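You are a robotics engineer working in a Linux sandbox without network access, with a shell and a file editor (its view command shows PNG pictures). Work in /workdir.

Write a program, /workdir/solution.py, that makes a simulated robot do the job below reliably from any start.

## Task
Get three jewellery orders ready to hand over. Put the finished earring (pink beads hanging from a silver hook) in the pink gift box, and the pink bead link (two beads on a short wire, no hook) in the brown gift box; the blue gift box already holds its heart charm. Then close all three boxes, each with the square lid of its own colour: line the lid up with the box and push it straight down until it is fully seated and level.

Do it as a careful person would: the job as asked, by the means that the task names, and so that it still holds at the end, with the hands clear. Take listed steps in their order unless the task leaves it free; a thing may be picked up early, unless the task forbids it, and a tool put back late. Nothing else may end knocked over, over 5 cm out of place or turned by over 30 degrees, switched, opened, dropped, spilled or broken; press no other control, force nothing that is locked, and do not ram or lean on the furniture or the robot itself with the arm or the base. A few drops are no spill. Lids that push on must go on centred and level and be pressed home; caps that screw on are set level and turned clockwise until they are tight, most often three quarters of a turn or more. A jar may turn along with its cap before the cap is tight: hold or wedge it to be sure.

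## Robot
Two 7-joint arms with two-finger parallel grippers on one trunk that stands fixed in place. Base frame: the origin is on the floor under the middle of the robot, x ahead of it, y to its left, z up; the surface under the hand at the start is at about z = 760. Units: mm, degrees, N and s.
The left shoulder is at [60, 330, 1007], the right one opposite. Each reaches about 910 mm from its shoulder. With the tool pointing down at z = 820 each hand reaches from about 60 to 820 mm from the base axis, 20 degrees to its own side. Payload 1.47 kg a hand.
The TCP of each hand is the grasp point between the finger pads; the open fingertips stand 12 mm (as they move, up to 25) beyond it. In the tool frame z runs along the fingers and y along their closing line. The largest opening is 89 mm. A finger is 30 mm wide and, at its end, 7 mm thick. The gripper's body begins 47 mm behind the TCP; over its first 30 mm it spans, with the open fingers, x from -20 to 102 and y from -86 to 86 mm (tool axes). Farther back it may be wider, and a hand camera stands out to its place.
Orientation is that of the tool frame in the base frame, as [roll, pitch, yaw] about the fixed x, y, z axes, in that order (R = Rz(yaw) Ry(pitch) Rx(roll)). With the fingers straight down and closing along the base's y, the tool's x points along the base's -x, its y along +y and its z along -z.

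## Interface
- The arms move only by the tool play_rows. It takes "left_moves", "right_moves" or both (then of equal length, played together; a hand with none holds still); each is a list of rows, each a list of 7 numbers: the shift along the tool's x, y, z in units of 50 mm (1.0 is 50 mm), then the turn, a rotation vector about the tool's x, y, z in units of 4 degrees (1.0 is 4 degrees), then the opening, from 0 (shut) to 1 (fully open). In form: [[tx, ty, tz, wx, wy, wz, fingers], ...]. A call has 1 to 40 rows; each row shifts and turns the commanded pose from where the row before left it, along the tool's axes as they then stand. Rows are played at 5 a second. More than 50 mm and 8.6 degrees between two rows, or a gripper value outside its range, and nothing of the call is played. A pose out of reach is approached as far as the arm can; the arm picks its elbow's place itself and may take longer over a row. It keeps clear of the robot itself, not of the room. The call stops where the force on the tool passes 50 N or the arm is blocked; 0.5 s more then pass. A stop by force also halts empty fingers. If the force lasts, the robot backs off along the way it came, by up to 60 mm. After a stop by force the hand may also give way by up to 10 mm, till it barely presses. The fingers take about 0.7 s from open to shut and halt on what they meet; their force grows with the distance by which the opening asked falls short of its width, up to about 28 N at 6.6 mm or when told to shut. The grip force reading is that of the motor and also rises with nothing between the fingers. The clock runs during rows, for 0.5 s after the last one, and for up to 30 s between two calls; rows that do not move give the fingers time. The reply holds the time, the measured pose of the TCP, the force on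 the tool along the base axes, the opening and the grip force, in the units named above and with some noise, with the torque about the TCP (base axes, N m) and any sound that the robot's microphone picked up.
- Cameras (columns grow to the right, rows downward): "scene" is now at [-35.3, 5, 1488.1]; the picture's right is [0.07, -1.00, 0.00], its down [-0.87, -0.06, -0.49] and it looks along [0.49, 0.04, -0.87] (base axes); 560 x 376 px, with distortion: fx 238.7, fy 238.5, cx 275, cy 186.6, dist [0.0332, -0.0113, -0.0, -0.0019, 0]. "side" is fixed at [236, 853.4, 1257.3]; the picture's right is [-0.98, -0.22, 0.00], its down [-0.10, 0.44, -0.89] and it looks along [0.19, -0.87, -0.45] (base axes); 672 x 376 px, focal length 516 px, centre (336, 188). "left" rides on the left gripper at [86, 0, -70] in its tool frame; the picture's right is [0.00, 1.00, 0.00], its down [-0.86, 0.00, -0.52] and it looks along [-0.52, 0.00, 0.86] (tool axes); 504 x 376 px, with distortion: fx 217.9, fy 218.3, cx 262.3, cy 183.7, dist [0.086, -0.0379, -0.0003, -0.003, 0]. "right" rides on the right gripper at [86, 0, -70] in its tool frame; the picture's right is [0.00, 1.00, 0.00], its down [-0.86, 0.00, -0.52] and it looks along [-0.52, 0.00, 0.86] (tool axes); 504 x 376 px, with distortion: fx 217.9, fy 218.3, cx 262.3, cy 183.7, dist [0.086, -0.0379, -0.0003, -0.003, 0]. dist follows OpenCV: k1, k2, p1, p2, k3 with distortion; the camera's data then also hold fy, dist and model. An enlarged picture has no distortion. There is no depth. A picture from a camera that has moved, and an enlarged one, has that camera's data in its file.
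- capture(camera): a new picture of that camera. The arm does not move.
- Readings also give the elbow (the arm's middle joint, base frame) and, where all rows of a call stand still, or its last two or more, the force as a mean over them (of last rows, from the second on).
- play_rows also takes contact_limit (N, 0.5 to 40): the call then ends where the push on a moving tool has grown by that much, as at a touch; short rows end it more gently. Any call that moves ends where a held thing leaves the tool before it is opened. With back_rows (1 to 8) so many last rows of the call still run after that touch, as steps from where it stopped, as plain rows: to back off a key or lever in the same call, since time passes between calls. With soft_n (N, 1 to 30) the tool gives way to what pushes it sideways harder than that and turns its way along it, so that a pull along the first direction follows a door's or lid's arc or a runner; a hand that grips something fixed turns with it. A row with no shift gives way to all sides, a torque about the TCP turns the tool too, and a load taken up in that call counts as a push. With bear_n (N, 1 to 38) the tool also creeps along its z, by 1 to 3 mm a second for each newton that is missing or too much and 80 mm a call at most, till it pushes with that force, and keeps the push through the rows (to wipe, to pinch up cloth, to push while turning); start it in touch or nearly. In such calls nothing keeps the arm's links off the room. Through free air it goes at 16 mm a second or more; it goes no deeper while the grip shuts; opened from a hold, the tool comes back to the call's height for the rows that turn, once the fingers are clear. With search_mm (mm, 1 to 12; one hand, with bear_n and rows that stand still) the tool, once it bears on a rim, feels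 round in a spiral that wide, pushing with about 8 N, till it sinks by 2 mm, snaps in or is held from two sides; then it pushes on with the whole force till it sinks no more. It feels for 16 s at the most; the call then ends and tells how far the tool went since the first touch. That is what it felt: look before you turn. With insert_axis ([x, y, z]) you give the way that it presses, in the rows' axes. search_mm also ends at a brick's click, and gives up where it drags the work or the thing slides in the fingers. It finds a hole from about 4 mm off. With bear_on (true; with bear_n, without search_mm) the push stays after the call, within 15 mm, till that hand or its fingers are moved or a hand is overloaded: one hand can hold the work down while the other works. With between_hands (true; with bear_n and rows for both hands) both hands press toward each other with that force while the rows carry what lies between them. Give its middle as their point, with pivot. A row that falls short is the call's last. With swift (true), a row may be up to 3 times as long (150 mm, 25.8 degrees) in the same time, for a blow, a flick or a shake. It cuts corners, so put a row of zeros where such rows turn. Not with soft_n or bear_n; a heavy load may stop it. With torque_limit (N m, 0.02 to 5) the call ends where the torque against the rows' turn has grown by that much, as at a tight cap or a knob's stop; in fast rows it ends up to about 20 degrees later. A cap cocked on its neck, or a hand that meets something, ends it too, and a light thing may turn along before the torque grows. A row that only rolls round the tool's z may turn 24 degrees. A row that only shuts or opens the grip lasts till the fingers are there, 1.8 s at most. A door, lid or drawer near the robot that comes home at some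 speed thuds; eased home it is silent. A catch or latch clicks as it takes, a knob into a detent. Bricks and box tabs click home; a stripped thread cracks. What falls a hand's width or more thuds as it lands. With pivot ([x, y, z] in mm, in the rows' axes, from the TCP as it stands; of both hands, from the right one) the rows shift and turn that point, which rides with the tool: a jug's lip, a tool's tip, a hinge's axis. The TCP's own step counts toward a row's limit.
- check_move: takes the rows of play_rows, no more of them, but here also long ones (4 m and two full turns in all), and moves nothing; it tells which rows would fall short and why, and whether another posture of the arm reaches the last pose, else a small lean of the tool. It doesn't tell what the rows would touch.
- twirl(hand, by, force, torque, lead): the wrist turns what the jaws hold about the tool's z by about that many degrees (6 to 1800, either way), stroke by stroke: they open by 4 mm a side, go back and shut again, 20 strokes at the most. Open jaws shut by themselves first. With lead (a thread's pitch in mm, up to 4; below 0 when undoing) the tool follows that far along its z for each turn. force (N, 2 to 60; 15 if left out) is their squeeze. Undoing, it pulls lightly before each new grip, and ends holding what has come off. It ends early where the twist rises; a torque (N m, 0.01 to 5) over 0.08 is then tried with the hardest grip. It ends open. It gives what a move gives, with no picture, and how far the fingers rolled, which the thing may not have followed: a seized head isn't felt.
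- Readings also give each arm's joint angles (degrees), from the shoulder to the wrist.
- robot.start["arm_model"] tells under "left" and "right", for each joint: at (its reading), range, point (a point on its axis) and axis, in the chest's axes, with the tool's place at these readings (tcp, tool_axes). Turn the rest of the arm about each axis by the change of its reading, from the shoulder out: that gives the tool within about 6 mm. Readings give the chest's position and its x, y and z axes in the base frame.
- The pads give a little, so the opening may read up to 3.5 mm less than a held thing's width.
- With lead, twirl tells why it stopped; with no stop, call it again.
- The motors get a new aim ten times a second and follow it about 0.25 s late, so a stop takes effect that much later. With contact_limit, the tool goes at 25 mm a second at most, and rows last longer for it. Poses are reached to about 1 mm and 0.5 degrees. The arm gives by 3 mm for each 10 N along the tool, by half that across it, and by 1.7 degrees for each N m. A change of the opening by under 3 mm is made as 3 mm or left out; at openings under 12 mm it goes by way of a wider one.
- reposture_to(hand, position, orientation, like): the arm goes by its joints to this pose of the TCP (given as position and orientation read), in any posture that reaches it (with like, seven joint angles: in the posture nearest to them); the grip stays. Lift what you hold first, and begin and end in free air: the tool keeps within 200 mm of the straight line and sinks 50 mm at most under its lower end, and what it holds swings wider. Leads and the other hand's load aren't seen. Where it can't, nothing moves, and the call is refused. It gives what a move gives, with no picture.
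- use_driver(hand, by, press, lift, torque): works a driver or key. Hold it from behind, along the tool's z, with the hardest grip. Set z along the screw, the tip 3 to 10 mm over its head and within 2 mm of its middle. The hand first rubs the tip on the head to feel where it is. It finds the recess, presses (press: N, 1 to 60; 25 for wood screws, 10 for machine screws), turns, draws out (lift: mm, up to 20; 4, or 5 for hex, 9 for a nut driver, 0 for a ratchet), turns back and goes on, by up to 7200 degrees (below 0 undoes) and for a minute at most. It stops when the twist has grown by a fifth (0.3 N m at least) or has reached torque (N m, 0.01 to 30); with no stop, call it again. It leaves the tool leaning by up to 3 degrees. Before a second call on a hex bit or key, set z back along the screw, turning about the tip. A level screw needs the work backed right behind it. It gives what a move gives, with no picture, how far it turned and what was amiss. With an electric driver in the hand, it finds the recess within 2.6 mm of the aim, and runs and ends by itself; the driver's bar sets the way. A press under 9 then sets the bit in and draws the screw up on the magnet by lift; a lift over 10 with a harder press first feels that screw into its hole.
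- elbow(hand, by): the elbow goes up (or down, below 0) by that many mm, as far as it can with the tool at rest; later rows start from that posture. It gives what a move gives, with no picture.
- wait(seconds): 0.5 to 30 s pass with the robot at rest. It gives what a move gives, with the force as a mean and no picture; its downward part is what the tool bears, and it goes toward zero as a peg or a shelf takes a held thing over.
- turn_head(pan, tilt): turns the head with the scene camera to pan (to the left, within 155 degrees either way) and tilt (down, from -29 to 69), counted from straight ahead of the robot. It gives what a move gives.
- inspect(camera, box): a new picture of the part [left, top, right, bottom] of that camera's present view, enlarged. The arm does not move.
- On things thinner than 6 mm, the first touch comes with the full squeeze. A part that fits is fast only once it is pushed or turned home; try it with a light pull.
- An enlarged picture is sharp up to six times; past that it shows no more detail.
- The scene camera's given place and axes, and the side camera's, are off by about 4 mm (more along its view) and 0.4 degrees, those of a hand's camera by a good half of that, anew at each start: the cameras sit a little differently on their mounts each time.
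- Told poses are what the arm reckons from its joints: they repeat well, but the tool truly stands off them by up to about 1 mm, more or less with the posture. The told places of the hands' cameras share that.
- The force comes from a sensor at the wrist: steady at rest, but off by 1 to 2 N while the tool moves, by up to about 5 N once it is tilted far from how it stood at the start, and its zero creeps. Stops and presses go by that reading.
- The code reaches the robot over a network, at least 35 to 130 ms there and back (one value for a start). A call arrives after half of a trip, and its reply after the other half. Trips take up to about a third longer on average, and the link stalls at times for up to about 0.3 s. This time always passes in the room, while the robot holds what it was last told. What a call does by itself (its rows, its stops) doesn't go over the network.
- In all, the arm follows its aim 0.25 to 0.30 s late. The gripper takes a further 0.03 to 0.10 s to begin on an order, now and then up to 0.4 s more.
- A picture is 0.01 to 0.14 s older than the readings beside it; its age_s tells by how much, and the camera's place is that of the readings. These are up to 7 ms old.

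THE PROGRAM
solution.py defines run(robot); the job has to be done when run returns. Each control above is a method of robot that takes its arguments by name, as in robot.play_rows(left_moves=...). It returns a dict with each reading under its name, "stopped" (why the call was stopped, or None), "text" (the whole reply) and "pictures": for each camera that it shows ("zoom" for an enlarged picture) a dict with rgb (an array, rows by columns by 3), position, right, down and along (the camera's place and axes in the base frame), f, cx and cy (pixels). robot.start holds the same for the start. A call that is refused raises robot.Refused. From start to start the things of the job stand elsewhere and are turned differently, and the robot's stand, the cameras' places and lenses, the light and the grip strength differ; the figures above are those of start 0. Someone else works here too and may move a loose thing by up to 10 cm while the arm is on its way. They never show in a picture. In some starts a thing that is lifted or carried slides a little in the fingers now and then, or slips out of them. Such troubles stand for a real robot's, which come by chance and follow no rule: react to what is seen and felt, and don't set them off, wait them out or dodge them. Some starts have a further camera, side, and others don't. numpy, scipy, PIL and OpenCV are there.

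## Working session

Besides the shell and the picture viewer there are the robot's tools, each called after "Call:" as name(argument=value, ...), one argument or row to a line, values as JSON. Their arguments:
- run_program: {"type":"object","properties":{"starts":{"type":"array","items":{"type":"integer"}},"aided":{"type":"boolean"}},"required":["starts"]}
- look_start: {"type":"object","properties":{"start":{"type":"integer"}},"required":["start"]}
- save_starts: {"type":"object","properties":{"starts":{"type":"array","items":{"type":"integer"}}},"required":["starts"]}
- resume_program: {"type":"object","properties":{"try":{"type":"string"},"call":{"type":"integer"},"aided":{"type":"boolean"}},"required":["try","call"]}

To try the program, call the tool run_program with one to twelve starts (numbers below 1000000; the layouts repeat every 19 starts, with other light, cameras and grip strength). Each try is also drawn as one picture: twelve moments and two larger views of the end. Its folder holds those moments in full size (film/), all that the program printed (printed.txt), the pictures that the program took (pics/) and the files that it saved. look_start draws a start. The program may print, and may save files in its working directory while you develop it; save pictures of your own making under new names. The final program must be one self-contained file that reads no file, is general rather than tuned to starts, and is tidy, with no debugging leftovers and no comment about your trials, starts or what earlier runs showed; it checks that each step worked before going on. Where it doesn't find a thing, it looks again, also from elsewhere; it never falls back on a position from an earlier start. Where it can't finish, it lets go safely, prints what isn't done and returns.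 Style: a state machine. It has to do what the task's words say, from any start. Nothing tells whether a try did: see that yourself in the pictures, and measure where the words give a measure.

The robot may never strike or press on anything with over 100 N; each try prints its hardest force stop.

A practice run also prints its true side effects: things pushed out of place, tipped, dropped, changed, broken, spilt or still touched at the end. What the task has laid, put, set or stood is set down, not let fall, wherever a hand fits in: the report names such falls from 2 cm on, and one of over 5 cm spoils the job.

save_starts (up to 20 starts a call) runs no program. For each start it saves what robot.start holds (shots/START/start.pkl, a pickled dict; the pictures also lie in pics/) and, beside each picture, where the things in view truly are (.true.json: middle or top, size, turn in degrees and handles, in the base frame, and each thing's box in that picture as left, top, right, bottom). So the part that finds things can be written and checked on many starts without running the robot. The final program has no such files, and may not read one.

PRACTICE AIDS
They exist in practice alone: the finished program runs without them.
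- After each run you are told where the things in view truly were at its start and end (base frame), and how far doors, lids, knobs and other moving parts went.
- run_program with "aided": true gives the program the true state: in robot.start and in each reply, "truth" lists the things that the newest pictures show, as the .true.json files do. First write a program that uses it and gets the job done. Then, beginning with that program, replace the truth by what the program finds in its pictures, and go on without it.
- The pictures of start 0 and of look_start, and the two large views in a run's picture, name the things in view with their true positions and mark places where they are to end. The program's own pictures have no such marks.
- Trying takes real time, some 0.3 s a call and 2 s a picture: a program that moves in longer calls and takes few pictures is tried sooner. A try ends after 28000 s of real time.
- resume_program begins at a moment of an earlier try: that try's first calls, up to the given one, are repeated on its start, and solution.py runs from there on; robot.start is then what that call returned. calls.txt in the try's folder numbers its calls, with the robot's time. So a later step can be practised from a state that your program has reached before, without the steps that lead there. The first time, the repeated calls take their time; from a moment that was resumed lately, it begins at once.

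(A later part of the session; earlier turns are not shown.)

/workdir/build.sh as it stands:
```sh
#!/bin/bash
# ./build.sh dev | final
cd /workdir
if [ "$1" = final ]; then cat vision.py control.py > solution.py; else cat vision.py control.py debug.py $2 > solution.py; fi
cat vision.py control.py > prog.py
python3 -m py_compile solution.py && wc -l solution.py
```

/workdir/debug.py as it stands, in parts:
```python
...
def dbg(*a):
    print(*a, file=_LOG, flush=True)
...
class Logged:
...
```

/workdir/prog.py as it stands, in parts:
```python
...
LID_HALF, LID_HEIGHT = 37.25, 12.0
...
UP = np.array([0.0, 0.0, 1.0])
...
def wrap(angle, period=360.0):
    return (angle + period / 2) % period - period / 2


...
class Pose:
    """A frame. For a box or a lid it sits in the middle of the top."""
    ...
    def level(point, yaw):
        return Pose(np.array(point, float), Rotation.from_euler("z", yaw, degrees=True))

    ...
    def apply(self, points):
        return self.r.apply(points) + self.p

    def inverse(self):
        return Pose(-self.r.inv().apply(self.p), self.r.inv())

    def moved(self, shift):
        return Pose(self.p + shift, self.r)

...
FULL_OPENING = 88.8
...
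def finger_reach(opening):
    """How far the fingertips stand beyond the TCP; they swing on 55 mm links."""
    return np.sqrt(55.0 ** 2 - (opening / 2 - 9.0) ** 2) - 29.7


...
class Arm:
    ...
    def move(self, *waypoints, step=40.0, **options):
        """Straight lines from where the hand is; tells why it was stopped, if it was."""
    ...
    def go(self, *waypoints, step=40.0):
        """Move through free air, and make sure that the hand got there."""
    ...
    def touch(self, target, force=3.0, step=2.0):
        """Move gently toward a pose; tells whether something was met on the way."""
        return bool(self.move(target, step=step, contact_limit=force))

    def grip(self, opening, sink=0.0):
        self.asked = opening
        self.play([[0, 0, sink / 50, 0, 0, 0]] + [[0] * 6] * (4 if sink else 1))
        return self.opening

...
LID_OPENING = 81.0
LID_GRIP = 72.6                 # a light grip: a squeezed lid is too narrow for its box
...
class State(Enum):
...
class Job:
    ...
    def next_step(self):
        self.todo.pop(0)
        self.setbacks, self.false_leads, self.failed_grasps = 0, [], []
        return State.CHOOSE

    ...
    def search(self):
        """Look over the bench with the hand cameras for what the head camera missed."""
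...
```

```bash
cd /workdir && grep -h CYC runs/018_start*/log.txt
```

```text
CYC B 1.8:73.8/2.9 1.8:73.8/2.8 1.8:73.8/2.7 1.8:73.8/2.6 1.8:73.8/2.9 1.7:73.8/2.8 1.8:73.8/2.9 1.8:73.8/2.7 1.7:73.8/3.3 1.8:73.8/2.3 1.7:73.8/2.3 1.8:73.8/2.6 1.8:73.8/2.5 1.8:73.8/3.3 1.8:73.8/2.8 1.8:73.8/3.3 1.7:73.8/3.2 1.8:73.8/2.8 1.8:73.8/2.6 1.8:73.8/3.2 1.8:73.8/2.4 1.8:73.8/2.7 1.8:73.8/2.3 1.7:73.8/2.4 1.8:73.8/2.4 1.7:73.8/2.5 1.8:73.8/2.4 1.8:73.8/2.7 1.8:73.8/3.3 1.9:73.8/2.3
CYC C 1.4:73.8/2.9 1.8:73.8/2.8 1.4:73.8/2.0 1.8:73.8/2.8 1.8:73.8/2.5 1.7:73.8/2.6 1.4:73.8/2.9 1.8:73.8/2.0 1.4:73.8/3.3 1.8:73.8/2.7 1.7:73.8/2.9 1.8:73.8/2.8 1.8:73.8/3.0 1.8:73.8/2.6 1.7:73.8/3.1 1.8:73.8/2.7 1.5:73.8/3.6 1.8:73.8/2.4 1.8:73.8/2.3 1.8:73.8/2.6 1.8:73.8/2.4 1.4:73.8/2.6 1.6:73.8/3.1 1.7:73.8/2.5 1.8:73.8/2.4 1.7:73.8/2.3 1.6:73.8/2.0 1.8:73.8/2.8 1.4:73.8/2.7 1.8:73.8/2.1
CYC A 1.4:73.8/3.2 1.2:73.8/2.9 1.1:73.8/2.9 1.2:73.8/3.1 1.1:73.8/3.0 1.2:73.8/2.5 1.2:73.8/3.2 1.2:73.8/2.7 1.2:73.8/2.6 1.1:73.8/2.8 1.2:73.8/2.6 1.1:73.8/3.0 1.2:73.8/2.6 1.2:73.8/2.8 1.2:73.8/3.3 1.2:73.8/2.8 1.1:73.8/3.2 1.2:73.8/2.9 1.1:73.8/2.9 1.2:73.8/2.5 1.2:73.8/2.6 1.2:73.8/2.8 1.1:73.8/2.6 1.2:73.8/2.7 1.2:73.8/2.7 1.1:73.8/2.5 1.2:73.8/2.5 1.2:73.8/2.3 1.1:73.8/2.6 1.2:73.8/2.8
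CYC B 1.7:74.0/2.7 1.8:74.0/2.7 1.8:74.0/3.0 1.8:74.0/2.3 1.8:74.0/2.4 1.8:74.0/2.1 1.8:74.0/2.4 1.7:74.0/2.4 1.8:74.0/2.5 1.8:74.0/2.3 1.8:74.0/2.3 1.7:74.0/3.0 1.8:74.0/2.3 1.8:74.0/2.9 1.7:74.0/3.0 1.8:74.0/3.5 1.8:74.0/2.3 1.8:74.0/2.4 1.7:74.0/2.6 1.8:74.0/2.5 1.7:74.0/2.5 1.8:74.0/2.4 2.0:74.0/2.6 1.8:74.0/2.5 1.7:74.0/2.4 1.8:74.0/2.4 1.8:74.0/1.7 1.8:74.0/2.6 1.8:74.0/2.8 1.7:74.0/2.2
CYC C 1.6:74.0/2.2 1.7:74.0/2.6 1.8:74.0/2.6 1.4:74.0/2.9 1.6:74.0/2.8 1.4:74.0/2.3 1.8:74.0/2.9 1.6:74.0/2.3 1.7:74.0/2.4 1.8:74.0/2.6 1.4:74.0/2.2 1.8:74.0/2.3 1.8:74.0/2.5 1.8:74.0/2.4 1.8:74.0/2.1 1.7:74.0/2.6 1.6:74.0/2.4 1.7:74.0/2.9 1.8:74.0/2.6 1.3:74.0/2.8 1.8:74.0/2.8 1.3:74.0/3.2 1.8:74.0/3.0 1.8:74.0/2.5 1.8:74.0/2.5 1.8:74.0/2.8 1.4:74.0/2.6 2.0:74.0/2.6 1.8:74.0/2.6 1.9:74.0/3.2
CYC A 1.2:74.0/2.7 1.1:74.0/2.3 1.2:74.0/2.4 1.1:74.0/2.1 1.2:74.0/2.2 1.2:74.0/2.6 1.2:74.0/2.8 1.2:74.0/2.6 1.2:74.0/2.8 1.1:74.0/2.5 1.2:74.0/2.6 1.2:74.0/2.5 1.2:74.0/3.3 1.2:74.0/2.5 1.1:74.0/2.6 1.2:74.0/3.1 1.1:74.0/2.4 1.2:74.0/2.3 1.1:74.0/3.0 1.2:74.0/1.8 1.2:74.0/2.7 1.2:74.0/2.4 1.2:74.0/3.7 1.1:74.0/2.4 1.2:74.0/2.7 1.1:74.0/2.5 1.2:74.0/2.9 1.2:74.0/2.6 1.2:74.0/2.8 1.2:74.0/3.0
```

```bash
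cd /workdir && cat > t21.py <<'E'
import re,glob,sys,numpy as np
from prog import *
rows=[]
for f in sorted(sum((glob.glob(f'runs/{r}_start*/log.txt') for r in sys.argv[1:]),[])):
    L=open(f).read().split('\n')
    for i,l in enumerate(L):
        if l.startswith('== pick_lid'):
            lid=[float(x) for x in re.findall(r'-?\d+\.\d+',L[i-1])]
            M=[m for m in L[i+1:i+14] if ' op=' in m]
            for a,m in zip(M,M[1:]):
                g=re.search(r'op=(\S+)',m)
                if float(g.group(1).split('/')[0])<76:
                    pos=eval(re.search(r'pos=(\[.*?\])',a).group(1)); rpy=eval(re.search(r'rpy=(\[.*?\])',a).group(1))
                    pos2=eval(re.search(r'pos=(\[.*?\])',m).group(1))
                    d=Pose.level(pos,rpy[2]).inverse().apply(lid[:3])
                    rows.append((round(float(m.split()[0])-float(a.split()[0]),1),f.split('/')[1],l[14:17],d.round(1).tolist(),round(wrap(lid[5]-rpy[2]),1),(np.array(pos2)-pos).round(1).tolist(),g.group(1))); break
rows.sort(key=lambda r:-r[0])
for r in rows[:16]: print(*r)
print(np.sort([abs(r[3][1]) for r in rows]), np.sort([abs(r[4]) for r in rows]))
E
python3 t21.py 013 017
```

```text
2.0 013_start15 bro [-0.3, 0.8, -7.8] 0.0 [-0.1, 0.0, 0.1] 74.0/2.7
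2.0 017_start10 bro [-0.3, 0.0, -8.0] 0.4 [0.0, 0.0, 0.5] 72.9/0.1
1.9 013_start15 blu [-0.2, -0.1, -8.0] 0.1 [0.3, 0.0, 0.0] 74.0/3.3
1.9 017_start10 blu [-0.6, 0.5, -8.3] -0.0 [-0.8, -0.3, 0.6] 73.6/13.8
1.9 017_start9 blu [-0.5, -0.8, -7.8] 0.1 [0.4, 0.0, 0.5] 74.0/2.3
1.8 017_start0 bro [0.6, 0.6, -7.8] 0.2 [0.4, 0.5, 0.2] 73.9/2.1
1.4 017_start10 blu [0.6, -0.5, -8.5] 0.2 [0.1, -0.1, -1.0] 74.1/3.0
1.3 013_start12 bro [0.3, 0.1, -7.6] -0.3 [0.0, -0.3, 0.0] 74.2/2.5
1.3 013_start5 bro [-0.1, 0.3, -8.1] 0.1 [0.0, -0.1, 0.1] 74.5/2.3
1.3 013_start7 bro [-0.3, -0.0, -8.4] 0.2 [0.0, 0.0, 0.1] 74.1/3.2
1.3 017_start10 bro [-0.3, 0.0, -8.4] -0.1 [0.0, 0.0, 0.1] 73.1/0.4
1.3 017_start11 bro [-0.6, -0.4, -7.2] 0.3 [0.0, -0.1, 0.1] 73.9/2.3
1.3 017_start11 blu [-0.7, 0.1, -8.2] -0.2 [0.0, -0.4, 0.1] 73.9/2.2
1.3 017_start7 bro [0.1, 0.3, -7.3] 0.0 [0.0, 0.0, 0.3] 74.1/2.5
1.3 017_start7 blu [0.3, -0.3, -7.9] 0.1 [0.0, 0.0, 0.3] 74.1/2.5
1.2 013_start1 bro [0.1, 0.1, -8.5] -0.0 [0.0, 0.0, 0.0] 74.0/2.5
[0.  0.  0.  0.  0.  0.  0.1 0.1 0.1 0.1 0.1 0.1 0.1 0.1 0.1 0.1 0.1 0.1
 0.1 0.1 0.2 0.2 0.2 0.2 0.2 0.2 0.2 0.2 0.3 0.3 0.3 0.3 0.3 0.3 0.3 0.3
 0.4 0.4 0.4 0.4 0.4 0.4 0.5 0.5 0.5 0.5 0.5 0.6 0.6 0.6 0.6 0.7 0.7 0.8
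 0.8 0.9 0.9 1. ] [0.  0.  0.  0.  0.  0.  0.  0.  0.  0.  0.  0.1 0.1 0.1 0.1 0.1 0.1 0.1
 0.1 0.1 0.1 0.1 0.1 0.1 0.1 0.1 0.1 0.1 0.1 0.1 0.1 0.1 0.2 0.2 0.2 0.2
 0.2 0.2 0.2 0.2 0.2 0.2 0.2 0.2 0.2 0.3 0.3 0.3 0.3 0.3 0.3 0.3 0.3 0.4
 0.4 0.4 0.4 0.5]
```

```bash
cd /workdir && cat > exp6.py <<'E'

def _pick(self):
    arm = self.arm
    grasp = Pose.level(self.lid.p, self.lid.yaw)
    down = grasp * Pose.level((finger_reach(2 * LID_HALF) + 2.5 - LID_HEIGHT) * UP, 0)
    arm.grip(LID_OPENING); arm.go(down.moved(35 * UP)); arm.touch(down, step=3)
    def raw(rows):
        t = arm.reading["clock"]
        arm.reading = self.robot.play_rows(**{arm.name + "_moves": [[0, 0, z / 50, 0, 0, 0, o / FULL_OPENING] for z, o in rows]})
        d = arm.reading["clock"] - t
        if d > 0.8 + 0.2 * len(rows) + 0.25 or arm.reading["stopped"]: dbg("TEXT", arm.reading["text"][:300])
        return "%.1f:%.1f/%.0f%s" % (d, arm.opening, arm.reading[arm.name + "_grasp_force"], "!" if arm.reading["stopped"] else "")
    g = LID_GRIP
    rng = np.random.default_rng(1)
    out = {}
    for i in range(24):
        for name, rows in (("B", [(0.3, g), (-0.3, g), (0, g), (0, g)]), ("D", [(0, g)]), ("A", [(0, g), (0, g)])):
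            arm.grip(FULL_OPENING); arm.asked = LID_OPENING
            arm.move(down.moved(6 * UP + rng.uniform(-.7, .7, 3)))
            arm.touch(down.moved(rng.uniform(-.7, .7, 3)), step=3)
            out.setdefault(name, []).append(raw(rows))
    for name in out: dbg("CYC", name, " ".join(out[name]))
    arm.grip(FULL_OPENING)
    self.todo = []
    return State.FINISH
Job.pick_lid = _pick
def run(robot):
    job = Job(Logged(robot)); job.todo = ["brown"]; job.run()
E
./build.sh dev exp6.py
```

```text
1399 solution.py
```

Call:
run_program(
  starts=[10,15],
)

```text
start 10: the program ran to its end; ended at 388 s after 309 calls; force stops 0; side effects: none; picture: runs/019_start10/film.png
truly, at the start (base frame, mm): gift box middle [484.0, -112.0, 773.0], turned -79.0 degrees; gift box middle [376.0, 160.0, 773.0], turned -160.0 degrees; gift box lid middle [521.0, -258.0, 766.0], turned 85.0 degrees; gift box lid middle [446.0, 44.0, 766.0], turned -121.0 degrees; gift box lid middle [362.0, 341.0, 766.0], turned 118.0 degrees; gift box middle [480.0, 160.0, 773.0], turned -90.0 degrees; heart charm middle [489.0, 160.0, 762.0], turned -90.0 degrees; bead drop middle [537.0, -359.0, 763.0], turned to -60.6 degrees (shut -125.0, open 125.0); sorting dish middle [650.0, -150.0, 772.0], turned -90.0 degrees; round-nose pliers handle middle [582.0, -5.0, 766.0], turned to -0.0 degrees (shut 0.0, open 15.0); round-nose pliers middle [607.0, -2.0, 766.0], turned -90.0 degrees; brass bangle middle [670.0, -320.0, 762.0], turned -90.0 degrees; steel bangle middle [700.0, -235.0, 762.0], turned -90.0 degrees; sponge middle [630.0, -430.0, 776.0]; sorting dish middle [630.0, 430.0, 772.0], turned -90.0 degrees
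truly, at the end (base frame, mm): gift box middle [484.0, -112.0, 773.0], turned -79.0 degrees; gift box middle [376.0, 160.0, 773.0], turned -160.0 degrees; gift box lid middle [521.0, -258.0, 766.0], turned 85.0 degrees; gift box lid middle [446.0, 43.0, 766.0], turned -120.0 degrees; gift box lid middle [362.0, 341.0, 766.0], turned 118.0 degrees; gift box middle [480.0, 160.0, 773.0], turned -90.0 degrees; bead drop middle [537.0, -359.0, 763.0], turned to -60.6 degrees (shut -125.0, open 125.0); kitchen scale tare button middle [574.0, 665.0, 779.0], slid to -0.0 (shut 0.0, open 2.0); sponge middle [630.0, -430.0, 776.0]; sorting dish middle [630.0, 430.0, 772.0], turned -90.0 degrees; water jug middle [680.0, -575.0, 832.0], turned -70.0 degrees
truly, parts that move: bead drop turns from -125 (shut) to 125 (open) degrees: -60.6 at the start, -60.6 to -60.6 on the way, -60.6 at the end; round-nose pliers handle turns from 0 (shut) to 15 (open) degrees: -0 at the start, -0 to -0 on the way, -0 at the end; kitchen scale tare button slides from 0 (shut) to 2 (open) mm: -0 at the start, -0 to -0 on the way, -0 at the end; flat-nose pliers handle turns from 0 (shut) to 24 (open) degrees: -0 at the start, -0 to -0 on the way, -0 at the end
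Both pieces are packed and all three boxes are closed.

start 15: the program ran to its end; ended at 386 s after 309 calls; force stops 0; side effects: none; picture: runs/019_start15/film.png
truly, at the start (base frame, mm): bead link middle [744.0, 346.0, 763.0], turned -97.0 degrees; gift box middle [409.0, 47.0, 773.0], turned 35.0 degrees; gift box middle [583.0, -32.0, 773.0], turned 160.0 degrees; gift box lid middle [585.0, -344.0, 766.0], turned -160.0 degrees; gift box lid middle [413.0, -100.0, 766.0], turned -172.0 degrees; gift box lid middle [475.0, 233.0, 766.0], turned -133.0 degrees; gift box middle [530.0, 110.0, 773.0], turned -90.0 degrees; round-nose pliers handle middle [632.0, -55.0, 766.0], turned to -0.0 degrees (shut 0.0, open 15.0); sorting dish middle [700.0, -200.0, 772.0], turned -90.0 degrees; round-nose pliers middle [657.0, -52.0, 766.0], turned -90.0 degrees; kitchen scale tare button middle [624.0, 615.0, 779.0], slid to -0.0 (shut 0.0, open 2.0); heart charm middle [539.0, 110.0, 762.0], turned -90.0 degrees
truly, at the end (base frame, mm): bead link middle [744.0, 346.0, 763.0], turned -97.0 degrees; gift box middle [409.0, 47.0, 773.0], turned 35.0 degrees; gift box middle [583.0, -32.0, 773.0], turned 160.0 degrees; gift box lid middle [585.0, -344.0, 766.0], turned -160.0 degrees; gift box lid middle [412.0, -101.0, 766.0], turned -173.0 degrees; gift box lid middle [475.0, 233.0, 766.0], turned -133.0 degrees; gift box middle [530.0, 110.0, 773.0], turned -90.0 degrees; kitchen scale tare button middle [624.0, 615.0, 779.0], slid to -0.0 (shut 0.0, open 2.0)
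truly, parts that move: round-nose pliers handle turns from 0 (shut) to 15 (open) degrees: -0 at the start, -0 to -0 on the way, -0 at the end; kitchen scale tare button slides from 0 (shut) to 2 (open) mm: -0 at the start, -0 to -0 on the way, -0 at the end; flat-nose pliers handle turns from 0 (shut) to 24 (open) degrees: -0 at the start, -0 to -0 on the way, -0 at the end; bead drop turns from -125 (shut) to 125 (open) degrees: -60.6 at the start, -60.6 to -60.6 on the way, -60.6 at the end
Both pieces are packed and all three boxes are closed.
```

```bash
cd /workdir && grep -h CYC runs/019_start*/log.txt; grep -h TEXT runs/019_start*/log.txt | head -5 | cut -c1-250
```

```text
CYC B 2.7:70.8/21! 1.6:72.9/0 1.6:72.9/0 1.6:72.9/0 1.6:72.9/0 1.6:72.9/0 1.6:72.9/0 1.6:72.9/0 1.7:72.9/0 1.6:72.9/0 1.6:72.9/0 1.6:72.9/0 1.6:72.9/0 1.6:72.9/0 1.6:72.5/0 1.6:72.5/0 1.6:72.9/1 1.6:72.5/0 1.6:72.5/0 1.6:72.5/0 1.6:72.5/0 1.7:72.5/0 1.6:72.5/0 1.6:72.5/0
CYC D 1.0:72.9/0 1.0:72.9/0 1.0:72.9/0 1.0:72.9/0 1.2:72.9/0 1.0:72.9/0 1.0:72.9/0 1.1:72.9/0 1.0:72.9/0 1.0:72.9/0 1.0:72.9/0 1.1:72.9/0 1.0:72.9/0 1.0:72.9/0 1.0:72.5/0 1.0:72.5/0 1.1:72.5/0 1.0:72.5/0 1.0:72.5/0 1.0:72.5/0 1.0:72.5/0 1.1:72.5/0 1.0:72.5/0 1.0:72.5/0
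CYC A 1.2:72.9/0 1.2:72.9/0 1.3:72.9/0 1.2:72.9/0 1.2:72.9/0 1.2:72.9/0 1.3:72.9/0 1.2:72.9/0 1.3:72.9/0 1.2:72.9/0 1.2:72.9/0 1.2:72.9/0 1.2:72.9/0 1.2:72.9/0 1.2:72.5/0 1.3:72.5/0 1.2:72.5/0 1.2:72.9/0 1.2:72.5/0 1.2:72.5/0 1.2:72.5/0 1.2:72.5/0 1.3:72.5/0 1.2:72.9/1
CYC B 1.8:74.0/3 1.6:74.0/3 1.8:74.0/3 1.6:74.0/2 1.7:74.0/2 1.6:74.0/3 1.6:74.0/3 1.6:74.0/2 1.7:74.0/2 1.6:74.0/2 1.6:74.0/2 1.6:74.0/2 1.6:74.0/3 1.6:73.6/2 1.6:74.0/2 1.6:74.0/2 1.6:74.0/3 1.6:74.0/2 1.6:74.0/2 1.7:74.0/2 1.7:74.0/2 1.6:73.6/3 1.6:74.0/3 1.6:74.0/2
CYC D 1.6:74.0/4 1.6:74.0/3 1.6:73.3/20 1.1:74.0/2 1.0:74.0/3 1.0:74.0/3 1.0:74.0/2 1.0:74.0/2 1.1:74.0/2 1.7:81.5/0 1.0:74.0/2 1.0:73.6/2 1.1:74.0/2 1.0:73.6/2 1.0:74.0/3 1.0:74.0/3 1.1:74.0/2 1.0:73.6/2 1.1:74.0/3 1.1:74.0/2 1.1:74.0/2 1.1:74.0/3 1.0:74.0/2 1.0:73.6/3
CYC A 2.0:74.0/4 1.8:74.0/3 1.7:74.0/3 1.2:74.0/2 1.2:74.0/3 1.3:74.0/2 1.2:74.0/3 1.2:74.0/2 1.2:74.0/2 1.2:73.6/3 1.2:74.0/2 1.2:73.6/2 1.2:74.0/2 1.3:74.0/3 1.2:74.0/2 1.2:74.0/2 1.2:74.0/2 1.3:74.0/2 1.3:74.0/2 1.2:74.0/3 1.2:74.0/2 1.2:74.0/2 1.2:73.6/2 1.2:74.0/3
TEXT clock: 29.7
TEXT clock: 34.4
TEXT clock: 39.4
TEXT clock: 49.8
TEXT clock: 54.8
```

```bash
cd /workdir && grep -A22 "== pick_lid" runs/019_start15/log.txt | grep -v TEXT | sed -E 's/ T=\[[^]]*\]//; s/ F=\[[^]]*\]//; s/\{.contact_limit.: 3.0\}/cl/; s/ +/ /g' | cut -c1-140; grep -A9 "== pick_lid" runs/019_start10/log.txt | sed -E 's/ T=\[[^]]*\]//; s/ F=\[[^]]*\]//; s/\{.contact_limit.: 3.0\}/cl/; s/ +/ /g' | cut -c1-140;  grep -A14 "TEXT" runs/019_start10/log.txt | head -16 | cut -c1-200
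```

```text
TEXT clock: 29.7
left_position: [299.9, 500.3, 1060.2]
left_orientation: [179.9, 0.0, -135.1]
left_force: [-0.1, 0.1, 0.0]
left_mean force: [-0.15, 0.11, 0.01]
left_torque: [-0.02, -0.02, 0.0]
left_opening: 88.8
left_grasp_force: 0.0
left_joint angles: [-133.5, 67.3, 137.1, 129.4, -40.9, 106.2, -121.8]
l
     30.9 play r n=2  pos=[447.6, 42.2, 780.5] rpy=[0.2, -0.1, -30.5] F=[-0.1, 0.1, -0.1] T=[0.0, -0.01, 0.0] op=88.8/0.1 j=-98,-36,139,111,33,46,-127 
     31.8 play r n=1  pos=[447.4, 42.1, 785.0] rpy=[0.2, 0.0, -30.5] F=[-0.1, -0.1, 0.0] T=[0.02, -0.01, 0.0] op=80.7/0.1 j=-98,-36,138,111,32,46,-127 
     32.8 play r n=2 {'contact_limit': 3.0} pos=[445.3, 43.5, 780.0] rpy=[-0.5, 0.1, -30.5] F=[-0.1, -0.1, 0.0] T=[0.03, -0.02, 0.01] op=80.7/0.0 j=-98,-36,139,112,33,45,-128 
     33.8 play r n=1  pos=[445.2, 43.4, 780.0] rpy=[-0.5, 0.1, -30.5] F=[-0.1, 0.2, 0.1] T=[-0.01, -0.01, 0.01] op=72.9/0.0 j=-98,-36,139,112,33,45,-128 
     35.0 play r n=2  pos=[445.3, 43.4, 780.0] rpy=[-0.5, 0.1, -30.5] F=[-0.3, 0.0, -0.1] T=[0.02, -0.04, 0.01] op=88.8/0.1 j=-98,-36,139,112,33,45,-128 
```

```bash
cd /workdir && for s in 15 10; do grep " play \| repo " runs/019_start$s/log.txt | sed -n 1,32p | sed -E 's/ T=\[[^]]*\]//; s/ F=\[[^]]*\]//; s/ rpy=\[[^]]*\]//; s/\{.contact_limit.: 3.0\}/cl/; s/ +/ /g' | cut -c1-110; echo; done | head -52
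```

```text
 5.8 repo l n=0 pos=[299.6, 500.3, 1060.3] op=88.7/0.1 j=-133,68,137,129,-41,106,-122 
 11.0 repo r n=0 pos=[300.2, -500.5, 1059.6] op=88.7/0.1 j=-133,68,137,130,-41,106,-122 
 17.8 play r n=14 pos=[413.0, -107.8, 835.6] op=88.7/0.0 j=-51,24,84,136,-34,46,-130 
 18.9 play r n=1 pos=[414.9, -100.3, 822.6] op=88.7/0.1 j=-45,25,78,136,-36,45,-128 
 20.3 play r n=2 pos=[414.8, -100.4, 822.6] op=80.8/0.0 j=-45,25,78,136,-36,45,-128 
 21.1 play r n=1 pos=[414.4, -100.2, 814.8] op=80.8/0.1 j=-43,26,76,136,-37,44,-127 
 24.1 play r n=12 cl pos=[414.5, -99.8, 779.9] op=80.8/0.1 j=-35,29,66,136,-43,40,-123 
 25.3 play r n=2 pos=[414.4, -99.8, 779.8] op=88.7/0.0 j=-35,29,66,136,-43,40,-123 
 26.7 play r n=1 pos=[414.4, -99.9, 785.2] op=80.8/0.1 j=-36,28,67,136,-42,40,-124 
 27.7 play r n=2 cl pos=[415.4, -100.9, 780.7] op=80.8/0.0 j=-35,29,66,136,-43,40,-123 
 29.5 play r n=4 pos=[415.3, -100.9, 779.7] op=74.0/3.1 j=-35,29,66,136,-43,40,-123 
 30.7 play r n=2 pos=[415.2, -100.9, 779.7] op=88.7/0.1 j=-35,29,66,136,-43,40,-123 
 31.5 play r n=1 pos=[414.7, -100.3, 786.5] op=80.8/0.0 j=-36,28,68,136,-42,41,-124 
 32.8 play r n=3 cl pos=[413.3, -99.8, 780.0] op=80.8/0.0 j=-35,29,66,136,-43,40,-123 
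 34.4 play r n=1 pos=[413.5, -99.7, 780.0] op=74.0/4.0 j=-35,29,66,136,-43,40,-123 
 35.6 play r n=2 pos=[413.5, -99.7, 780.0] op=88.7/0.1 j=-35,29,66,136,-43,40,-123 
 36.4 play r n=1 pos=[413.4, -99.8, 785.3] op=80.8/0.0 j=-36,28,68,136,-42,40,-124 
 37.4 play r n=2 cl pos=[414.7, -100.8, 780.4] op=80.8/0.1 j=-35,29,66,136,-43,40,-123 
 39.4 play r n=2 pos=[414.8, -100.8, 780.4] op=74.0/3.5 j=-35,29,66,136,-43,40,-123 
 40.6 play r n=2 pos=[414.8, -100.8, 780.4] op=88.7/0.1 j=-35,29,66,136,-43,40,-123 
 41.9 play r n=1 pos=[413.7, -100.8, 785.4] op=80.8/0.1 j=-36,28,68,136,-42,40,-124 
 43.0 play r n=2 cl pos=[414.6, -100.6, 781.4] op=80.8/0.0 j=-35,29,66,136,-43,40,-123 
 44.6 play r n=4 pos=[413.7, -100.6, 781.5] op=74.0/3.1 j=-35,28,66,136,-43,40,-123 
 45.8 play r n=2 pos=[413.7, -100.6, 781.5] op=88.7/0.1 j=-35,28,66,136,-43,40,-123 
 47.1 play r n=1 pos=[415.0, -99.7, 785.5] op=80.8/0.1 j=-36,28,67,136,-42,40,-123 
 48.2 play r n=2 cl pos=[414.0, -100.7, 780.5] op=80.8/0.2 j=-35,29,66,136,-43,40,-123 
 49.8 play r n=1 pos=[414.0, -100.8, 780.8] op=74.0/3.0 j=-35,29,66,136,-43,40,-123 
 51.0 play r n=2 pos=[414.0, -100.7, 780.8] op=88.7/0.1 j=-35,29,66,136,-43,40,-123 
 51.8 play r n=1 pos=[414.9, -101.1, 786.5] op=80.8/0.0 j=-36,28,68,136,-42,40,-124 
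 53.0 play r n=3 cl pos=[414.8, -99.6, 780.5] op=80.8/0.0 j=-35,29,66,136,-43,40,-123 
 54.8 play r n=2 pos=[414.9, -99.5, 780.5] op=74.0/3.3 j=-34,29,66,136,-43,40,-123 
 56.0 play r n=2 pos=[414.5, -99.8, 780.2] op=88.7/0.1 j=-35,29,66,136,-43,40,-123 

 4.4 repo l n=0 pos=[300.1, 500.7, 1060.2] op=88.8/0.0 j=-134,67,137,129,-41,106,-122 
 9.3 repo r n=0 pos=[299.4, -499.6, 1059.9] op=88.8/0.1 j=-134,68,137,130,-41,106,-122 
 16.8 play r n=18 pos=[449.3, 38.6, 836.0] op=88.8/0.0 j=-95,-30,133,110,28,52,-125 
 18.1 play r n=1 pos=[446.7, 43.4, 822.8] op=88.8/0.1 j=-95,-32,134,110,29,50,-125 
 19.5 play r n=2 pos=[446.6, 43.3, 822.6] op=80.7/0.0 j=-95,-32,134,110,29,50,-125 
 20.4 play r n=1 pos=[447.0, 42.1, 814.5] op=80.7/0.0 j=-97,-32,137,110,29,49,-125 
 23.4 play r n=12 cl pos=[447.4, 42.5, 779.7] op=80.7/0.1 j=-98,-36,139,111,32,45,-127 
 24.6 play r n=2 pos=[447.3, 42.5, 779.7] op=88.8/0.0 j=-98,-36,139,111,32,45,-127 
 26.0 play r n=1 pos=[447.2, 43.2, 785.1] op=80.7/0.1 j=-98,-35,139,111,32,46,-128 
 27.0 play r n=2 cl pos=[447.4, 42.1, 779.5] op=80.7/0.0 j=-99,-36,139,111,33,46,-128 
 29.7 play r n=4 pos=[447.6, 42.2, 780.5] op=70.8/21.1 j=-98,-36,139,111,33,46,-127 stopped in row 4 (right ha
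 30.9 play r n=2 pos=[447.6, 42.2, 780.5] op=88.8/0.1 j=-98,-36,139,111,33,46,-127 
 31.8 play r n=1 pos=[447.4, 42.1, 785.0] op=80.7/0.1 j=-98,-36,138,111,32,46,-127 
 32.8 play r n=2 cl pos=[445.3, 43.5, 780.0] op=80.7/0.0 j=-98,-36,139,112,33,45,-128 
 33.8 play r n=1 pos=[445.2, 43.4, 780.0] op=72.9/0.0 j=-98,-36,139,112,33,45,-128 
 35.0 play r n=2 pos=[445.3, 43.4, 780.0] op=88.8/0.1 j=-98,-36,139,112,33,45,-128 
 36.4 play r n=1 pos=[447.2, 42.6, 785.5] op=80.7/0.1 j=-98,-36,138,111,32,46,-127 
 37.7 play r n=3 cl pos=[447.1, 42.5, 778.8] op=80.7/0.0 j=-98,-36,139,111,33,46,-128 
 38.9 play r n=2 pos=[447.1, 42.5, 778.8] op=72.9/0.0 j=-98,-36,139,111,33,46,-128 
```

```bash
cd /workdir && cat > t22.py <<'E'
import re,glob,sys,collections
for f in sorted(sum((glob.glob(f'runs/{r}_start*/log.txt') for r in sys.argv[1:]),[])):
    M=[m for m in open(f) if ' op=' in m and ' play ' in m]
    out=[]
    for a,m,n in zip(M,M[1:],M[2:]):
        if a.split()[2]!=m.split()[2]: continue
        o=[float(re.search(r'op=([\d.]+)',x).group(1)) for x in (a,m,n)]
        rows=int(re.search(r'n=(\d+)',m).group(1)); d=float(m.split()[0])-float(a.split()[0])
        if o[0]>88 and 79<o[1]<85: out.append('%.1f:%.1f>%.1f'%(d-0.2*rows,o[1],o[2]))
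    print(f.split('/')[1][:11].ljust(11),' '.join(out[:30]))
E
python3 t22.py 017 019
```

```text
017_start0  1.0:80.9>80.9 0.9:80.9>80.9 0.9:80.9>80.9
017_start10 1.0:80.7>80.7 1.0:80.7>80.7 1.1:80.7>80.7 1.0:80.7>80.7 1.0:80.7>80.7
017_start11 1.1:80.8>80.8 1.0:81.5>81.5 1.1:80.8>80.8
017_start12 1.0:81.7>81.7 1.0:80.6>80.6 1.0:80.6>80.6
017_start13 1.1:80.6>80.6 1.1:81.6>81.6 1.0:80.6>80.6
017_start3  1.0:80.8>80.8 1.0:80.8>80.8 0.9:81.5>81.5
017_start6  1.0:80.7>80.7 1.0:81.6>81.6
017_start7  1.1:80.9>80.9 1.0:80.9>80.9 1.0:80.9>80.9
017_start8  1.0:80.8>80.8 1.0:80.8>80.8 1.0:80.8>80.8
017_start9  0.9:80.8>80.8 1.0:80.8>80.8 0.9:80.8>80.8
019_start10 1.0:80.7>80.7 1.2:80.7>80.7 0.7:80.7>80.7 1.2:80.7>80.7 1.2:80.7>80.7 1.1:80.7>80.7 0.7:80.7>80.7 1.2:80.7>80.7 0.6:80.7>80.7 1.2:80.7>80.7 0.6:80.7>80.7 1.2:80.7>80.7 1.2:80.7>80.7 1.1:80.7>80.7 1.1:80.7>80.7 1.2:80.7>80.7 0.7:80.7>80.7 1.2:80.7>80.7 0.7:80.7>80.7 1.2:80.7>80.7 1.2:80.7>80.7 1.2:80.7>80.7 0.7:80.7>80.7 1.2:80.7>80.7 0.6:80.7>80.7 0.6:80.7>80.7 1.2:80.7>80.7 1.2:80.7>80.7 1.2:80.7>80.7 1.3:80.7>80.7
019_start15 1.0:80.8>80.8 1.2:80.8>80.8 0.6:80.8>80.8 0.6:80.8>80.8 1.1:80.8>80.8 1.1:80.8>80.8 0.6:80.8>80.8 1.1:80.8>80.8 1.2:80.8>80.8 1.1:80.8>80.8 0.6:80.8>80.8 1.1:80.8>80.8 1.1:80.8>80.8 1.1:80.8>80.8 1.1:80.8>80.8 1.1:80.8>80.8 0.6:80.8>80.8 1.1:80.8>80.8 1.1:80.8>80.8 1.1:80.8>80.8 0.6:80.8>80.8 1.2:80.8>80.8 1.1:80.8>80.8 1.2:80.8>80.8 1.2:80.8>80.8 1.1:80.8>80.8 1.1:80.8>80.8 1.1:80.8>80.8 1.1:80.8>80.8 1.1:80.8>80.8
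```

```bash
cd /workdir && cat > exp7.py <<'E'

def run(robot):
    t = [0.0]
    def raw(os):
        r = robot.play_rows(right_moves=[[0, 0, 0, 0, 0, 0, o / FULL_OPENING] for o in os])
        d = r["clock"] - t[0]; t[0] = r["clock"]
        return "%.1f:%.1f" % (d - 0.2 * len(os), r["right_opening"])
    for a, b in ((81, 72.6), (88.8, 81), (75.7, 72.6), (76.5, 72.6), (78, 72.6), (79, 72.6), (80, 72.6), (82, 72.6), (84, 72.6), (88.8, 72.6), (74.6, 72.6), (73.8, 72.6)):
        out = []
        for i in range(10):
            raw([88.8, 88.8]); first = raw([a, a]) if a < 88 else ""
            out.append(first + ">" + raw([b, b]))
        dbg("CYC", a, b, " ".join(out))
E
./build.sh dev exp7.py
```

```text
1384 solution.py
```

Call:
run_program(
  starts=[15],
)

```text
start 15: the program ran to its end; ended at 408 s after 340 calls; force stops 0; side effects: none; picture: runs/020_start15/film.png
truly, at the start (base frame, mm): bead link middle [744.0, 346.0, 763.0], turned -97.0 degrees; gift box middle [409.0, 47.0, 773.0], turned 35.0 degrees; gift box middle [583.0, -32.0, 773.0], turned 160.0 degrees; gift box lid middle [585.0, -344.0, 766.0], turned -160.0 degrees; gift box lid middle [413.0, -100.0, 766.0], turned -172.0 degrees; gift box lid middle [475.0, 233.0, 766.0], turned -133.0 degrees; gift box middle [530.0, 110.0, 773.0], turned -90.0 degrees; round-nose pliers handle middle [632.0, -55.0, 766.0], turned to -0.0 degrees (shut 0.0, open 15.0); sorting dish middle [700.0, -200.0, 772.0], turned -90.0 degrees; round-nose pliers middle [657.0, -52.0, 766.0], turned -90.0 degrees; kitchen scale tare button middle [624.0, 615.0, 779.0], slid to -0.0 (shut 0.0, open 2.0); heart charm middle [539.0, 110.0, 762.0], turned -90.0 degrees
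truly, at the end (base frame, mm): bead link middle [744.0, 346.0, 763.0], turned -97.0 degrees; gift box middle [409.0, 47.0, 773.0], turned 35.0 degrees; gift box middle [583.0, -32.0, 773.0], turned 160.0 degrees; gift box lid middle [585.0, -344.0, 766.0], turned -160.0 degrees; gift box lid middle [413.0, -100.0, 766.0], turned -172.0 degrees; gift box lid middle [475.0, 233.0, 766.0], turned -133.0 degrees; gift box middle [530.0, 110.0, 773.0], turned -90.0 degrees; round-nose pliers handle middle [632.0, -55.0, 766.0], turned to -0.0 degrees (shut 0.0, open 15.0); sorting dish middle [700.0, -200.0, 772.0], turned -90.0 degrees; round-nose pliers middle [657.0, -52.0, 766.0], turned -90.0 degrees; kitchen scale tare button middle [624.0, 615.0, 779.0], slid to -0.0 (shut 0.0, open 2.0); heart charm middle [539.0, 110.0, 762.0], turned -90.0 degrees
truly, parts that move: round-nose pliers handle turns from 0 (shut) to 15 (open) degrees: -0 at the start, -0 to -0 on the way, -0 at the end; kitchen scale tare button slides from 0 (shut) to 2 (open) mm: -0 at the start, -0 to -0 on the way, -0 at the end
```

```bash
cd /workdir && grep -h CYC runs/020_start*/log.txt
```

```text
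CYC 81 72.6 0.8:80.8>0.8:72.7 0.8:80.8>0.8:72.7 0.8:80.8>0.8:72.7 0.8:80.8>0.8:72.7 0.8:80.8>0.8:72.7 0.8:80.8>0.9:72.7 0.8:80.8>0.8:72.7 0.8:80.8>0.8:72.7 0.8:80.8>0.8:72.7 0.8:80.8>0.8:72.7
CYC 88.8 81 >0.8:80.8 >0.8:80.8 >0.6:80.8 >0.8:80.8 >0.8:80.8 >0.8:80.8 >0.9:80.8 >0.8:80.8 >0.8:80.8 >0.8:80.8
CYC 75.7 72.6 0.8:75.6>0.6:72.7 0.8:75.6>0.6:72.7 0.9:75.6>0.6:72.7 0.8:75.6>0.6:72.7 0.9:75.6>0.6:72.7 0.8:75.6>0.6:72.7 0.9:75.6>0.6:72.7 0.8:75.6>0.6:72.7 0.8:75.6>0.7:72.7 0.8:75.6>0.6:72.7
CYC 76.5 72.6 0.8:76.9>0.6:72.7 0.8:76.9>0.6:72.7 0.8:76.9>0.7:72.7 0.8:76.3>0.6:72.4 0.8:76.3>0.6:72.4 0.9:76.3>0.6:72.4 0.8:76.3>0.6:72.4 0.8:76.3>0.6:72.4 0.8:76.3>0.6:72.4 0.9:76.3>0.6:72.4
CYC 78 72.6 0.8:78.5>0.8:72.4 0.8:78.5>0.8:72.4 0.8:78.5>0.8:72.4 0.9:78.5>0.8:72.4 0.8:78.5>0.8:72.4 0.8:78.5>0.9:72.4 0.8:78.5>0.8:72.4 0.8:78.5>0.6:72.4 0.8:77.9>0.8:72.7 0.8:77.9>0.8:72.7
CYC 79 72.6 0.9:78.8>0.8:72.7 0.8:78.8>0.8:72.7 0.8:78.8>0.9:72.7 0.8:78.8>0.8:72.7 0.9:78.8>0.8:72.7 0.8:78.8>0.8:72.7 0.9:78.8>1.2:72.7 0.8:78.8>0.8:72.7 0.8:78.8>0.9:72.7 0.8:78.8>0.8:72.7
CYC 80 72.6 0.8:79.6>0.8:72.7 0.8:79.6>0.8:72.7 0.8:79.6>0.8:72.7 0.8:79.6>0.8:72.7 0.8:79.6>0.8:72.7 1.2:79.6>0.8:72.7 0.8:79.6>0.8:72.7 0.9:79.6>0.8:72.7 0.8:79.6>0.8:72.7 0.8:79.6>0.9:72.7
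CYC 82 72.6 0.8:81.5>0.8:72.7 0.8:81.5>0.8:72.7 0.8:81.5>0.8:72.4 0.8:81.5>0.8:72.4 0.8:81.5>0.8:72.4 0.8:81.5>0.8:72.4 0.9:82.4>0.8:72.4 0.8:82.4>1.0:72.4 0.8:82.4>0.9:72.4 0.8:82.4>0.8:72.4
CYC 84 72.6 0.8:84.4>0.8:72.4 0.9:84.4>0.8:72.4 0.8:84.4>0.8:72.4 0.8:84.4>0.9:72.4 0.8:84.4>0.8:72.4 0.8:84.4>0.9:72.4 0.8:84.4>0.8:72.4 0.6:84.4>0.9:72.4 0.8:84.1>0.8:72.7 0.8:84.1>0.8:72.7
CYC 88.8 72.6 >0.8:72.7 >0.8:72.7 >0.8:72.7 >0.8:72.7 >0.8:72.7 >0.8:72.7 >0.8:72.7 >0.8:72.7 >0.8:72.7 >0.9:72.7
CYC 74.6 72.6 0.8:74.9>0.6:72.0 0.8:74.9>0.6:72.0 0.8:74.9>0.6:72.0 0.8:74.9>0.6:72.0 0.8:74.9>0.6:71.6 0.8:74.9>0.7:71.6 0.8:74.9>0.6:71.6 0.8:74.9>0.6:71.6 0.8:74.9>0.6:71.6 0.8:74.9>0.6:71.6
CYC 73.8 72.6 0.9:73.6>0.6:73.6 0.8:73.6>0.6:73.6 0.8:73.6>0.6:73.6 0.8:73.6>0.6:73.6 0.9:73.6>0.6:73.6 0.8:73.6>0.6:73.6 0.9:73.6>0.6:73.6 0.8:73.6>0.6:73.6 0.8:73.6>0.7:73.6 0.8:73.6>0.7:73.6
```

```bash
cd /workdir && cat > t23.py <<'E'
import re,glob,sys
for f in sorted(sum((glob.glob(f'runs/{r}_start*/log.txt') for r in sys.argv[1:]),[])):
    M=[m for m in open(f) if ' op=' in m and ' play ' in m]
    out=[]
    for a,m,n in zip(M,M[1:],M[2:]):
        o=[re.search(r'op=(\S+)',x).group(1) for x in (a,m,n)]
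        rows=int(re.search(r'n=(\d+)',m).group(1)); d=float(m.split()[0])-float(a.split()[0])
        if float(o[0].split('/')[0])>76 and 65<float(o[1].split('/')[0])<75.5: out.append('%.1f:%s>%s%s'%(d-0.2*rows,o[1],o[2],'!'*('held' in m+n)))
    print(f.split('/')[1][:11].ljust(11),' '.join(out[:30]))
E
python3 t23.py 007 008 009 010 011 012; sed -n 1,30p exp2.py | cut -c1-160; ls runs/017_start10 runs/017_start10/film | head -30
```

```text
007_start0  0.7:73.1/15.3>73.1/15.2 0.8:72.8/15.1>72.8/15.3 0.7:72.8/15.2>72.8/15.3 0.7:72.8/15.6>72.8/15.1 0.7:72.8/14.6>72.8/15.2
008_start0  0.8:72.8/14.9>72.8/15.9 0.7:72.8/15.2>72.8/15.6 0.8:72.8/15.9>72.8/15.1
008_start3  0.8:73.1/12.7>73.1/12.3 0.8:73.1/12.9>73.1/13.5 0.8:73.1/12.6>73.1/13.2
009_start0  0.7:74.8/0.1>74.8/0.1 0.7:74.8/0.0>74.8/0.1 0.7:74.5/1.6>74.5/1.4 1.3:73.9/0.7>73.9/1.1! 1.3:73.7/2.3>73.1/2.6! 0.8:72.8/4.6>72.8/4.8 0.8:72.5/12.7>72.5/12.8 1.3:70.8/24.4>70.8/24.2
010_start0  0.7:74.5/3.6>74.5/2.8 0.7:73.9/4.0>73.9/4.6 0.8:73.9/2.7>73.9/2.6
010_start11 0.9:73.9/2.0>73.9/2.6 0.9:73.9/3.4>73.9/2.9 0.9:73.9/2.3>73.9/2.3
010_start17 0.8:73.9/3.2>73.9/3.4 0.9:73.9/5.0>73.9/4.7 0.8:73.9/2.1>73.9/3.0
010_start3  0.9:74.5/2.9>73.8/3.3 1.3:73.8/4.5>73.8/4.3 0.8:73.8/2.1>73.8/2.2
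010_start4  0.8:74.0/3.0>74.0/2.4 0.8:74.0/3.8>74.0/3.9 0.8:74.0/2.0>74.0/2.5
010_start6  0.8:74.1/2.9>74.1/2.7 0.8:74.1/4.5>74.1/4.3 0.8:74.1/3.3>74.1/2.9
011_start0  
012_start0  

# lids only, stepwise push
GRIPS = {"pink": 73.3, "brown": 72.3, "blue": 72.8}
_pl = Job.pick_lid
def pick_lid(self):
    global LID_GRIP
    LID_GRIP = GRIPS[self.colour]
    return _pl(self)
Job.pick_lid = pick_lid
def push_lid(self):
    arm = self.arm
    dbg("== push_lid", self.colour)
    seated = self.lid_over_box(LID_SEATED - RIM - LID_HEIGHT)
    F0 = arm.reading[arm.name + "_force"][2]
    prof = []
    for k in range(14):
        arm.move(arm.pose.moved(-1.2 * UP))
        e = (seated.inverse() * arm.pose)
        F = arm.reading[arm.name + "_force"][2] - F0
        prof.append("%.1f:%.1f(%.1f,%.1f)" % (e.p[2], F, e.p[0], e.p[1]))
        if F > 6 or e.p[2] < 1.0:
            break
    held = arm.pose * self.load.in_hand
    v = arm.look(held.apply(1.2 * LID_SOLID))
    f = fit_lid(v, held, self.colour, FREE, arm.opening)
    dbg("PROF", self.colour, "w", self.load.width, arm.opening, "hand", _fmt(self.load.in_hand), " ".join(prof), "lid/box", _fmt(self.box.inverse() * f.pose), r
    self.let_go(LID_OPENING - 2)
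    return State.PRESS_LID
Job.push_lid = push_lid
def run(robot):
runs/017_start10:
calls.txt
film
film.png
log.txt
pics
pics.pkl
printed.txt
solution.py

runs/017_start10/film:
00_0s.png
01_24s.png
02_46s.png
03_65s.png
04_82s.png
05_104s.png
06_123s.png
07_154s.png
08_183s.png
09_221s.png
10_274s.png
11_312s.png
```

```bash
cd /workdir && cat > exp6.py <<'E'

def _pick(self):
    arm = self.arm
    grasp = Pose.level(self.lid.p, self.lid.yaw)
    down = grasp * Pose.level((finger_reach(2 * LID_HALF) + 2.5 - LID_HEIGHT) * UP, 0)
    arm.grip(LID_OPENING); arm.go(down.moved(35 * UP)); arm.touch(down, step=3)
    def raw(rows):
        t = arm.reading["clock"]
        arm.reading = self.robot.play_rows(**{arm.name + "_moves": [[0, 0, 0, 0, 0, 0, o / FULL_OPENING] for o in rows]})
        d = arm.reading["clock"] - t
        return "%s%.1f/%.1f%s" % ("L" if d > 1.55 else "", arm.opening, arm.reading[arm.name + "_grasp_force"], "!" if arm.reading["stopped"] else "")
    out = []
    for g in (73.8, 73.4, 73.0, 72.6, 72.2, 71.8, 71.2, 70.4):
        out.append("|%.1f|" % g)
        for i in range(4):
            out.append(raw([g, g])); raw([81, 81])
    dbg("CYC", self.colour, " ".join(out))
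    arm.grip(FULL_OPENING)
    return self.next_step()
Job.pick_lid = _pick
def run(robot):
    job = Job(Logged(robot)); job.todo = ["pink", "brown", "blue"]; job.run()
E
./build.sh dev exp6.py
```

```text
1393 solution.py
```

Call:
run_program(
  starts=[15,12],
)

```text
start 15: the program ran to its end; ended at 301 s after 233 calls; force stops 0; side effects: none; picture: runs/021_start15/film.png
truly, at the start (base frame, mm): bead link middle [744.0, 346.0, 763.0], turned -97.0 degrees; gift box middle [409.0, 47.0, 773.0], turned 35.0 degrees; gift box middle [583.0, -32.0, 773.0], turned 160.0 degrees; gift box lid middle [585.0, -344.0, 766.0], turned -160.0 degrees; gift box lid middle [413.0, -100.0, 766.0], turned -172.0 degrees; gift box lid middle [475.0, 233.0, 766.0], turned -133.0 degrees; gift box middle [530.0, 110.0, 773.0], turned -90.0 degrees; round-nose pliers handle middle [632.0, -55.0, 766.0], turned to -0.0 degrees (shut 0.0, open 15.0); sorting dish middle [700.0, -200.0, 772.0], turned -90.0 degrees; round-nose pliers middle [657.0, -52.0, 766.0], turned -90.0 degrees; kitchen scale tare button middle [624.0, 615.0, 779.0], slid to -0.0 (shut 0.0, open 2.0); heart charm middle [539.0, 110.0, 762.0], turned -90.0 degrees
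truly, at the end (base frame, mm): bead link middle [744.0, 346.0, 763.0], turned -97.0 degrees; gift box middle [409.0, 47.0, 773.0], turned 35.0 degrees; gift box middle [583.0, -32.0, 773.0], turned 160.0 degrees; gift box lid middle [585.0, -344.0, 766.0], turned -160.0 degrees; gift box lid middle [413.0, -100.0, 766.0], turned -173.0 degrees; gift box lid middle [477.0, 234.0, 766.0], turned -134.0 degrees; gift box middle [530.0, 110.0, 773.0], turned -90.0 degrees; kitchen scale tare button middle [624.0, 615.0, 779.0], slid to -0.0 (shut 0.0, open 2.0)
truly, parts that move: round-nose pliers handle turns from 0 (shut) to 15 (open) degrees: -0 at the start, -0 to -0 on the way, -0 at the end; kitchen scale tare button slides from 0 (shut) to 2 (open) mm: -0 at the start, -0 to -0 on the way, -0 at the end; top drawer unit drawer slides from 0 (shut) to 455 (open) mm: 0 at the start, 0 to 0 on the way, 0 at the end; flat-nose pliers handle turns from 0 (shut) to 24 (open) degrees: -0 at the start, -0 to -0 on the way, -0 at the end
Both pieces are packed and all three boxes are closed.

start 12: the program ran to its end; ended at 303 s after 242 calls; force stops 0; side effects: none; picture: runs/021_start12/film.png
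truly, at the start (base frame, mm): gift box middle [452.0, 15.0, 773.0], turned 161.0 degrees; gift box middle [623.0, 34.0, 773.0], turned 118.0 degrees; gift box lid middle [684.0, -315.0, 766.0], turned -121.0 degrees; gift box lid middle [487.0, -287.0, 766.0], turned -166.0 degrees; gift box lid middle [542.0, 495.0, 766.0], turned -19.0 degrees; gift box middle [580.0, 160.0, 773.0], turned -90.0 degrees; heart charm middle [589.0, 160.0, 762.0], turned -90.0 degrees; round-nose pliers handle middle [682.0, -5.0, 766.0], turned to -0.0 degrees (shut 0.0, open 15.0)
truly, at the end (base frame, mm): gift box middle [452.0, 15.0, 773.0], turned 161.0 degrees; gift box middle [623.0, 34.0, 773.0], turned 118.0 degrees; gift box lid middle [684.0, -316.0, 766.0], turned -121.0 degrees; gift box lid middle [487.0, -287.0, 766.0], turned -166.0 degrees; gift box lid middle [543.0, 495.0, 766.0], turned -19.0 degrees; gift box middle [580.0, 160.0, 773.0], turned -90.0 degrees
truly, parts that move: round-nose pliers handle turns from 0 (shut) to 15 (open) degrees: -0 at the start, -0 to -0 on the way, -0 at the end; cleaner time key slides from 0 (shut) to 2 (open) mm: -0 at the start, -0 to -0 on the way, -0 at the end; cleaner start key slides from 0 (shut) to 2 (open) mm: -0 at the start, -0 to -0 on the way, -0 at the end; top drawer unit drawer slides from 0 (shut) to 455 (open) mm: 0 at the start, 0 to 0 on the way, 0 at the end; cleaner lid turns from 0 (shut) to 100 (open) degrees: -0 at the start, -0 to -0 on the way, -0 at the end; flat-nose pliers handle turns from 0 (shut) to 24 (open) degrees: -0 at the start, -0 to -0 on the way, -0 at the end; bead drop turns from -125 (shut) to 125 (open) degrees: -60.6 at the start, -60.6 to -60.6 on the way, -60.6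 at the end; kitchen scale tare button slides from 0 (shut) to 2 (open) mm: -0 at the start, -0 to -0 on the way, -0 at the end
Both pieces are packed and all three boxes are closed.
```

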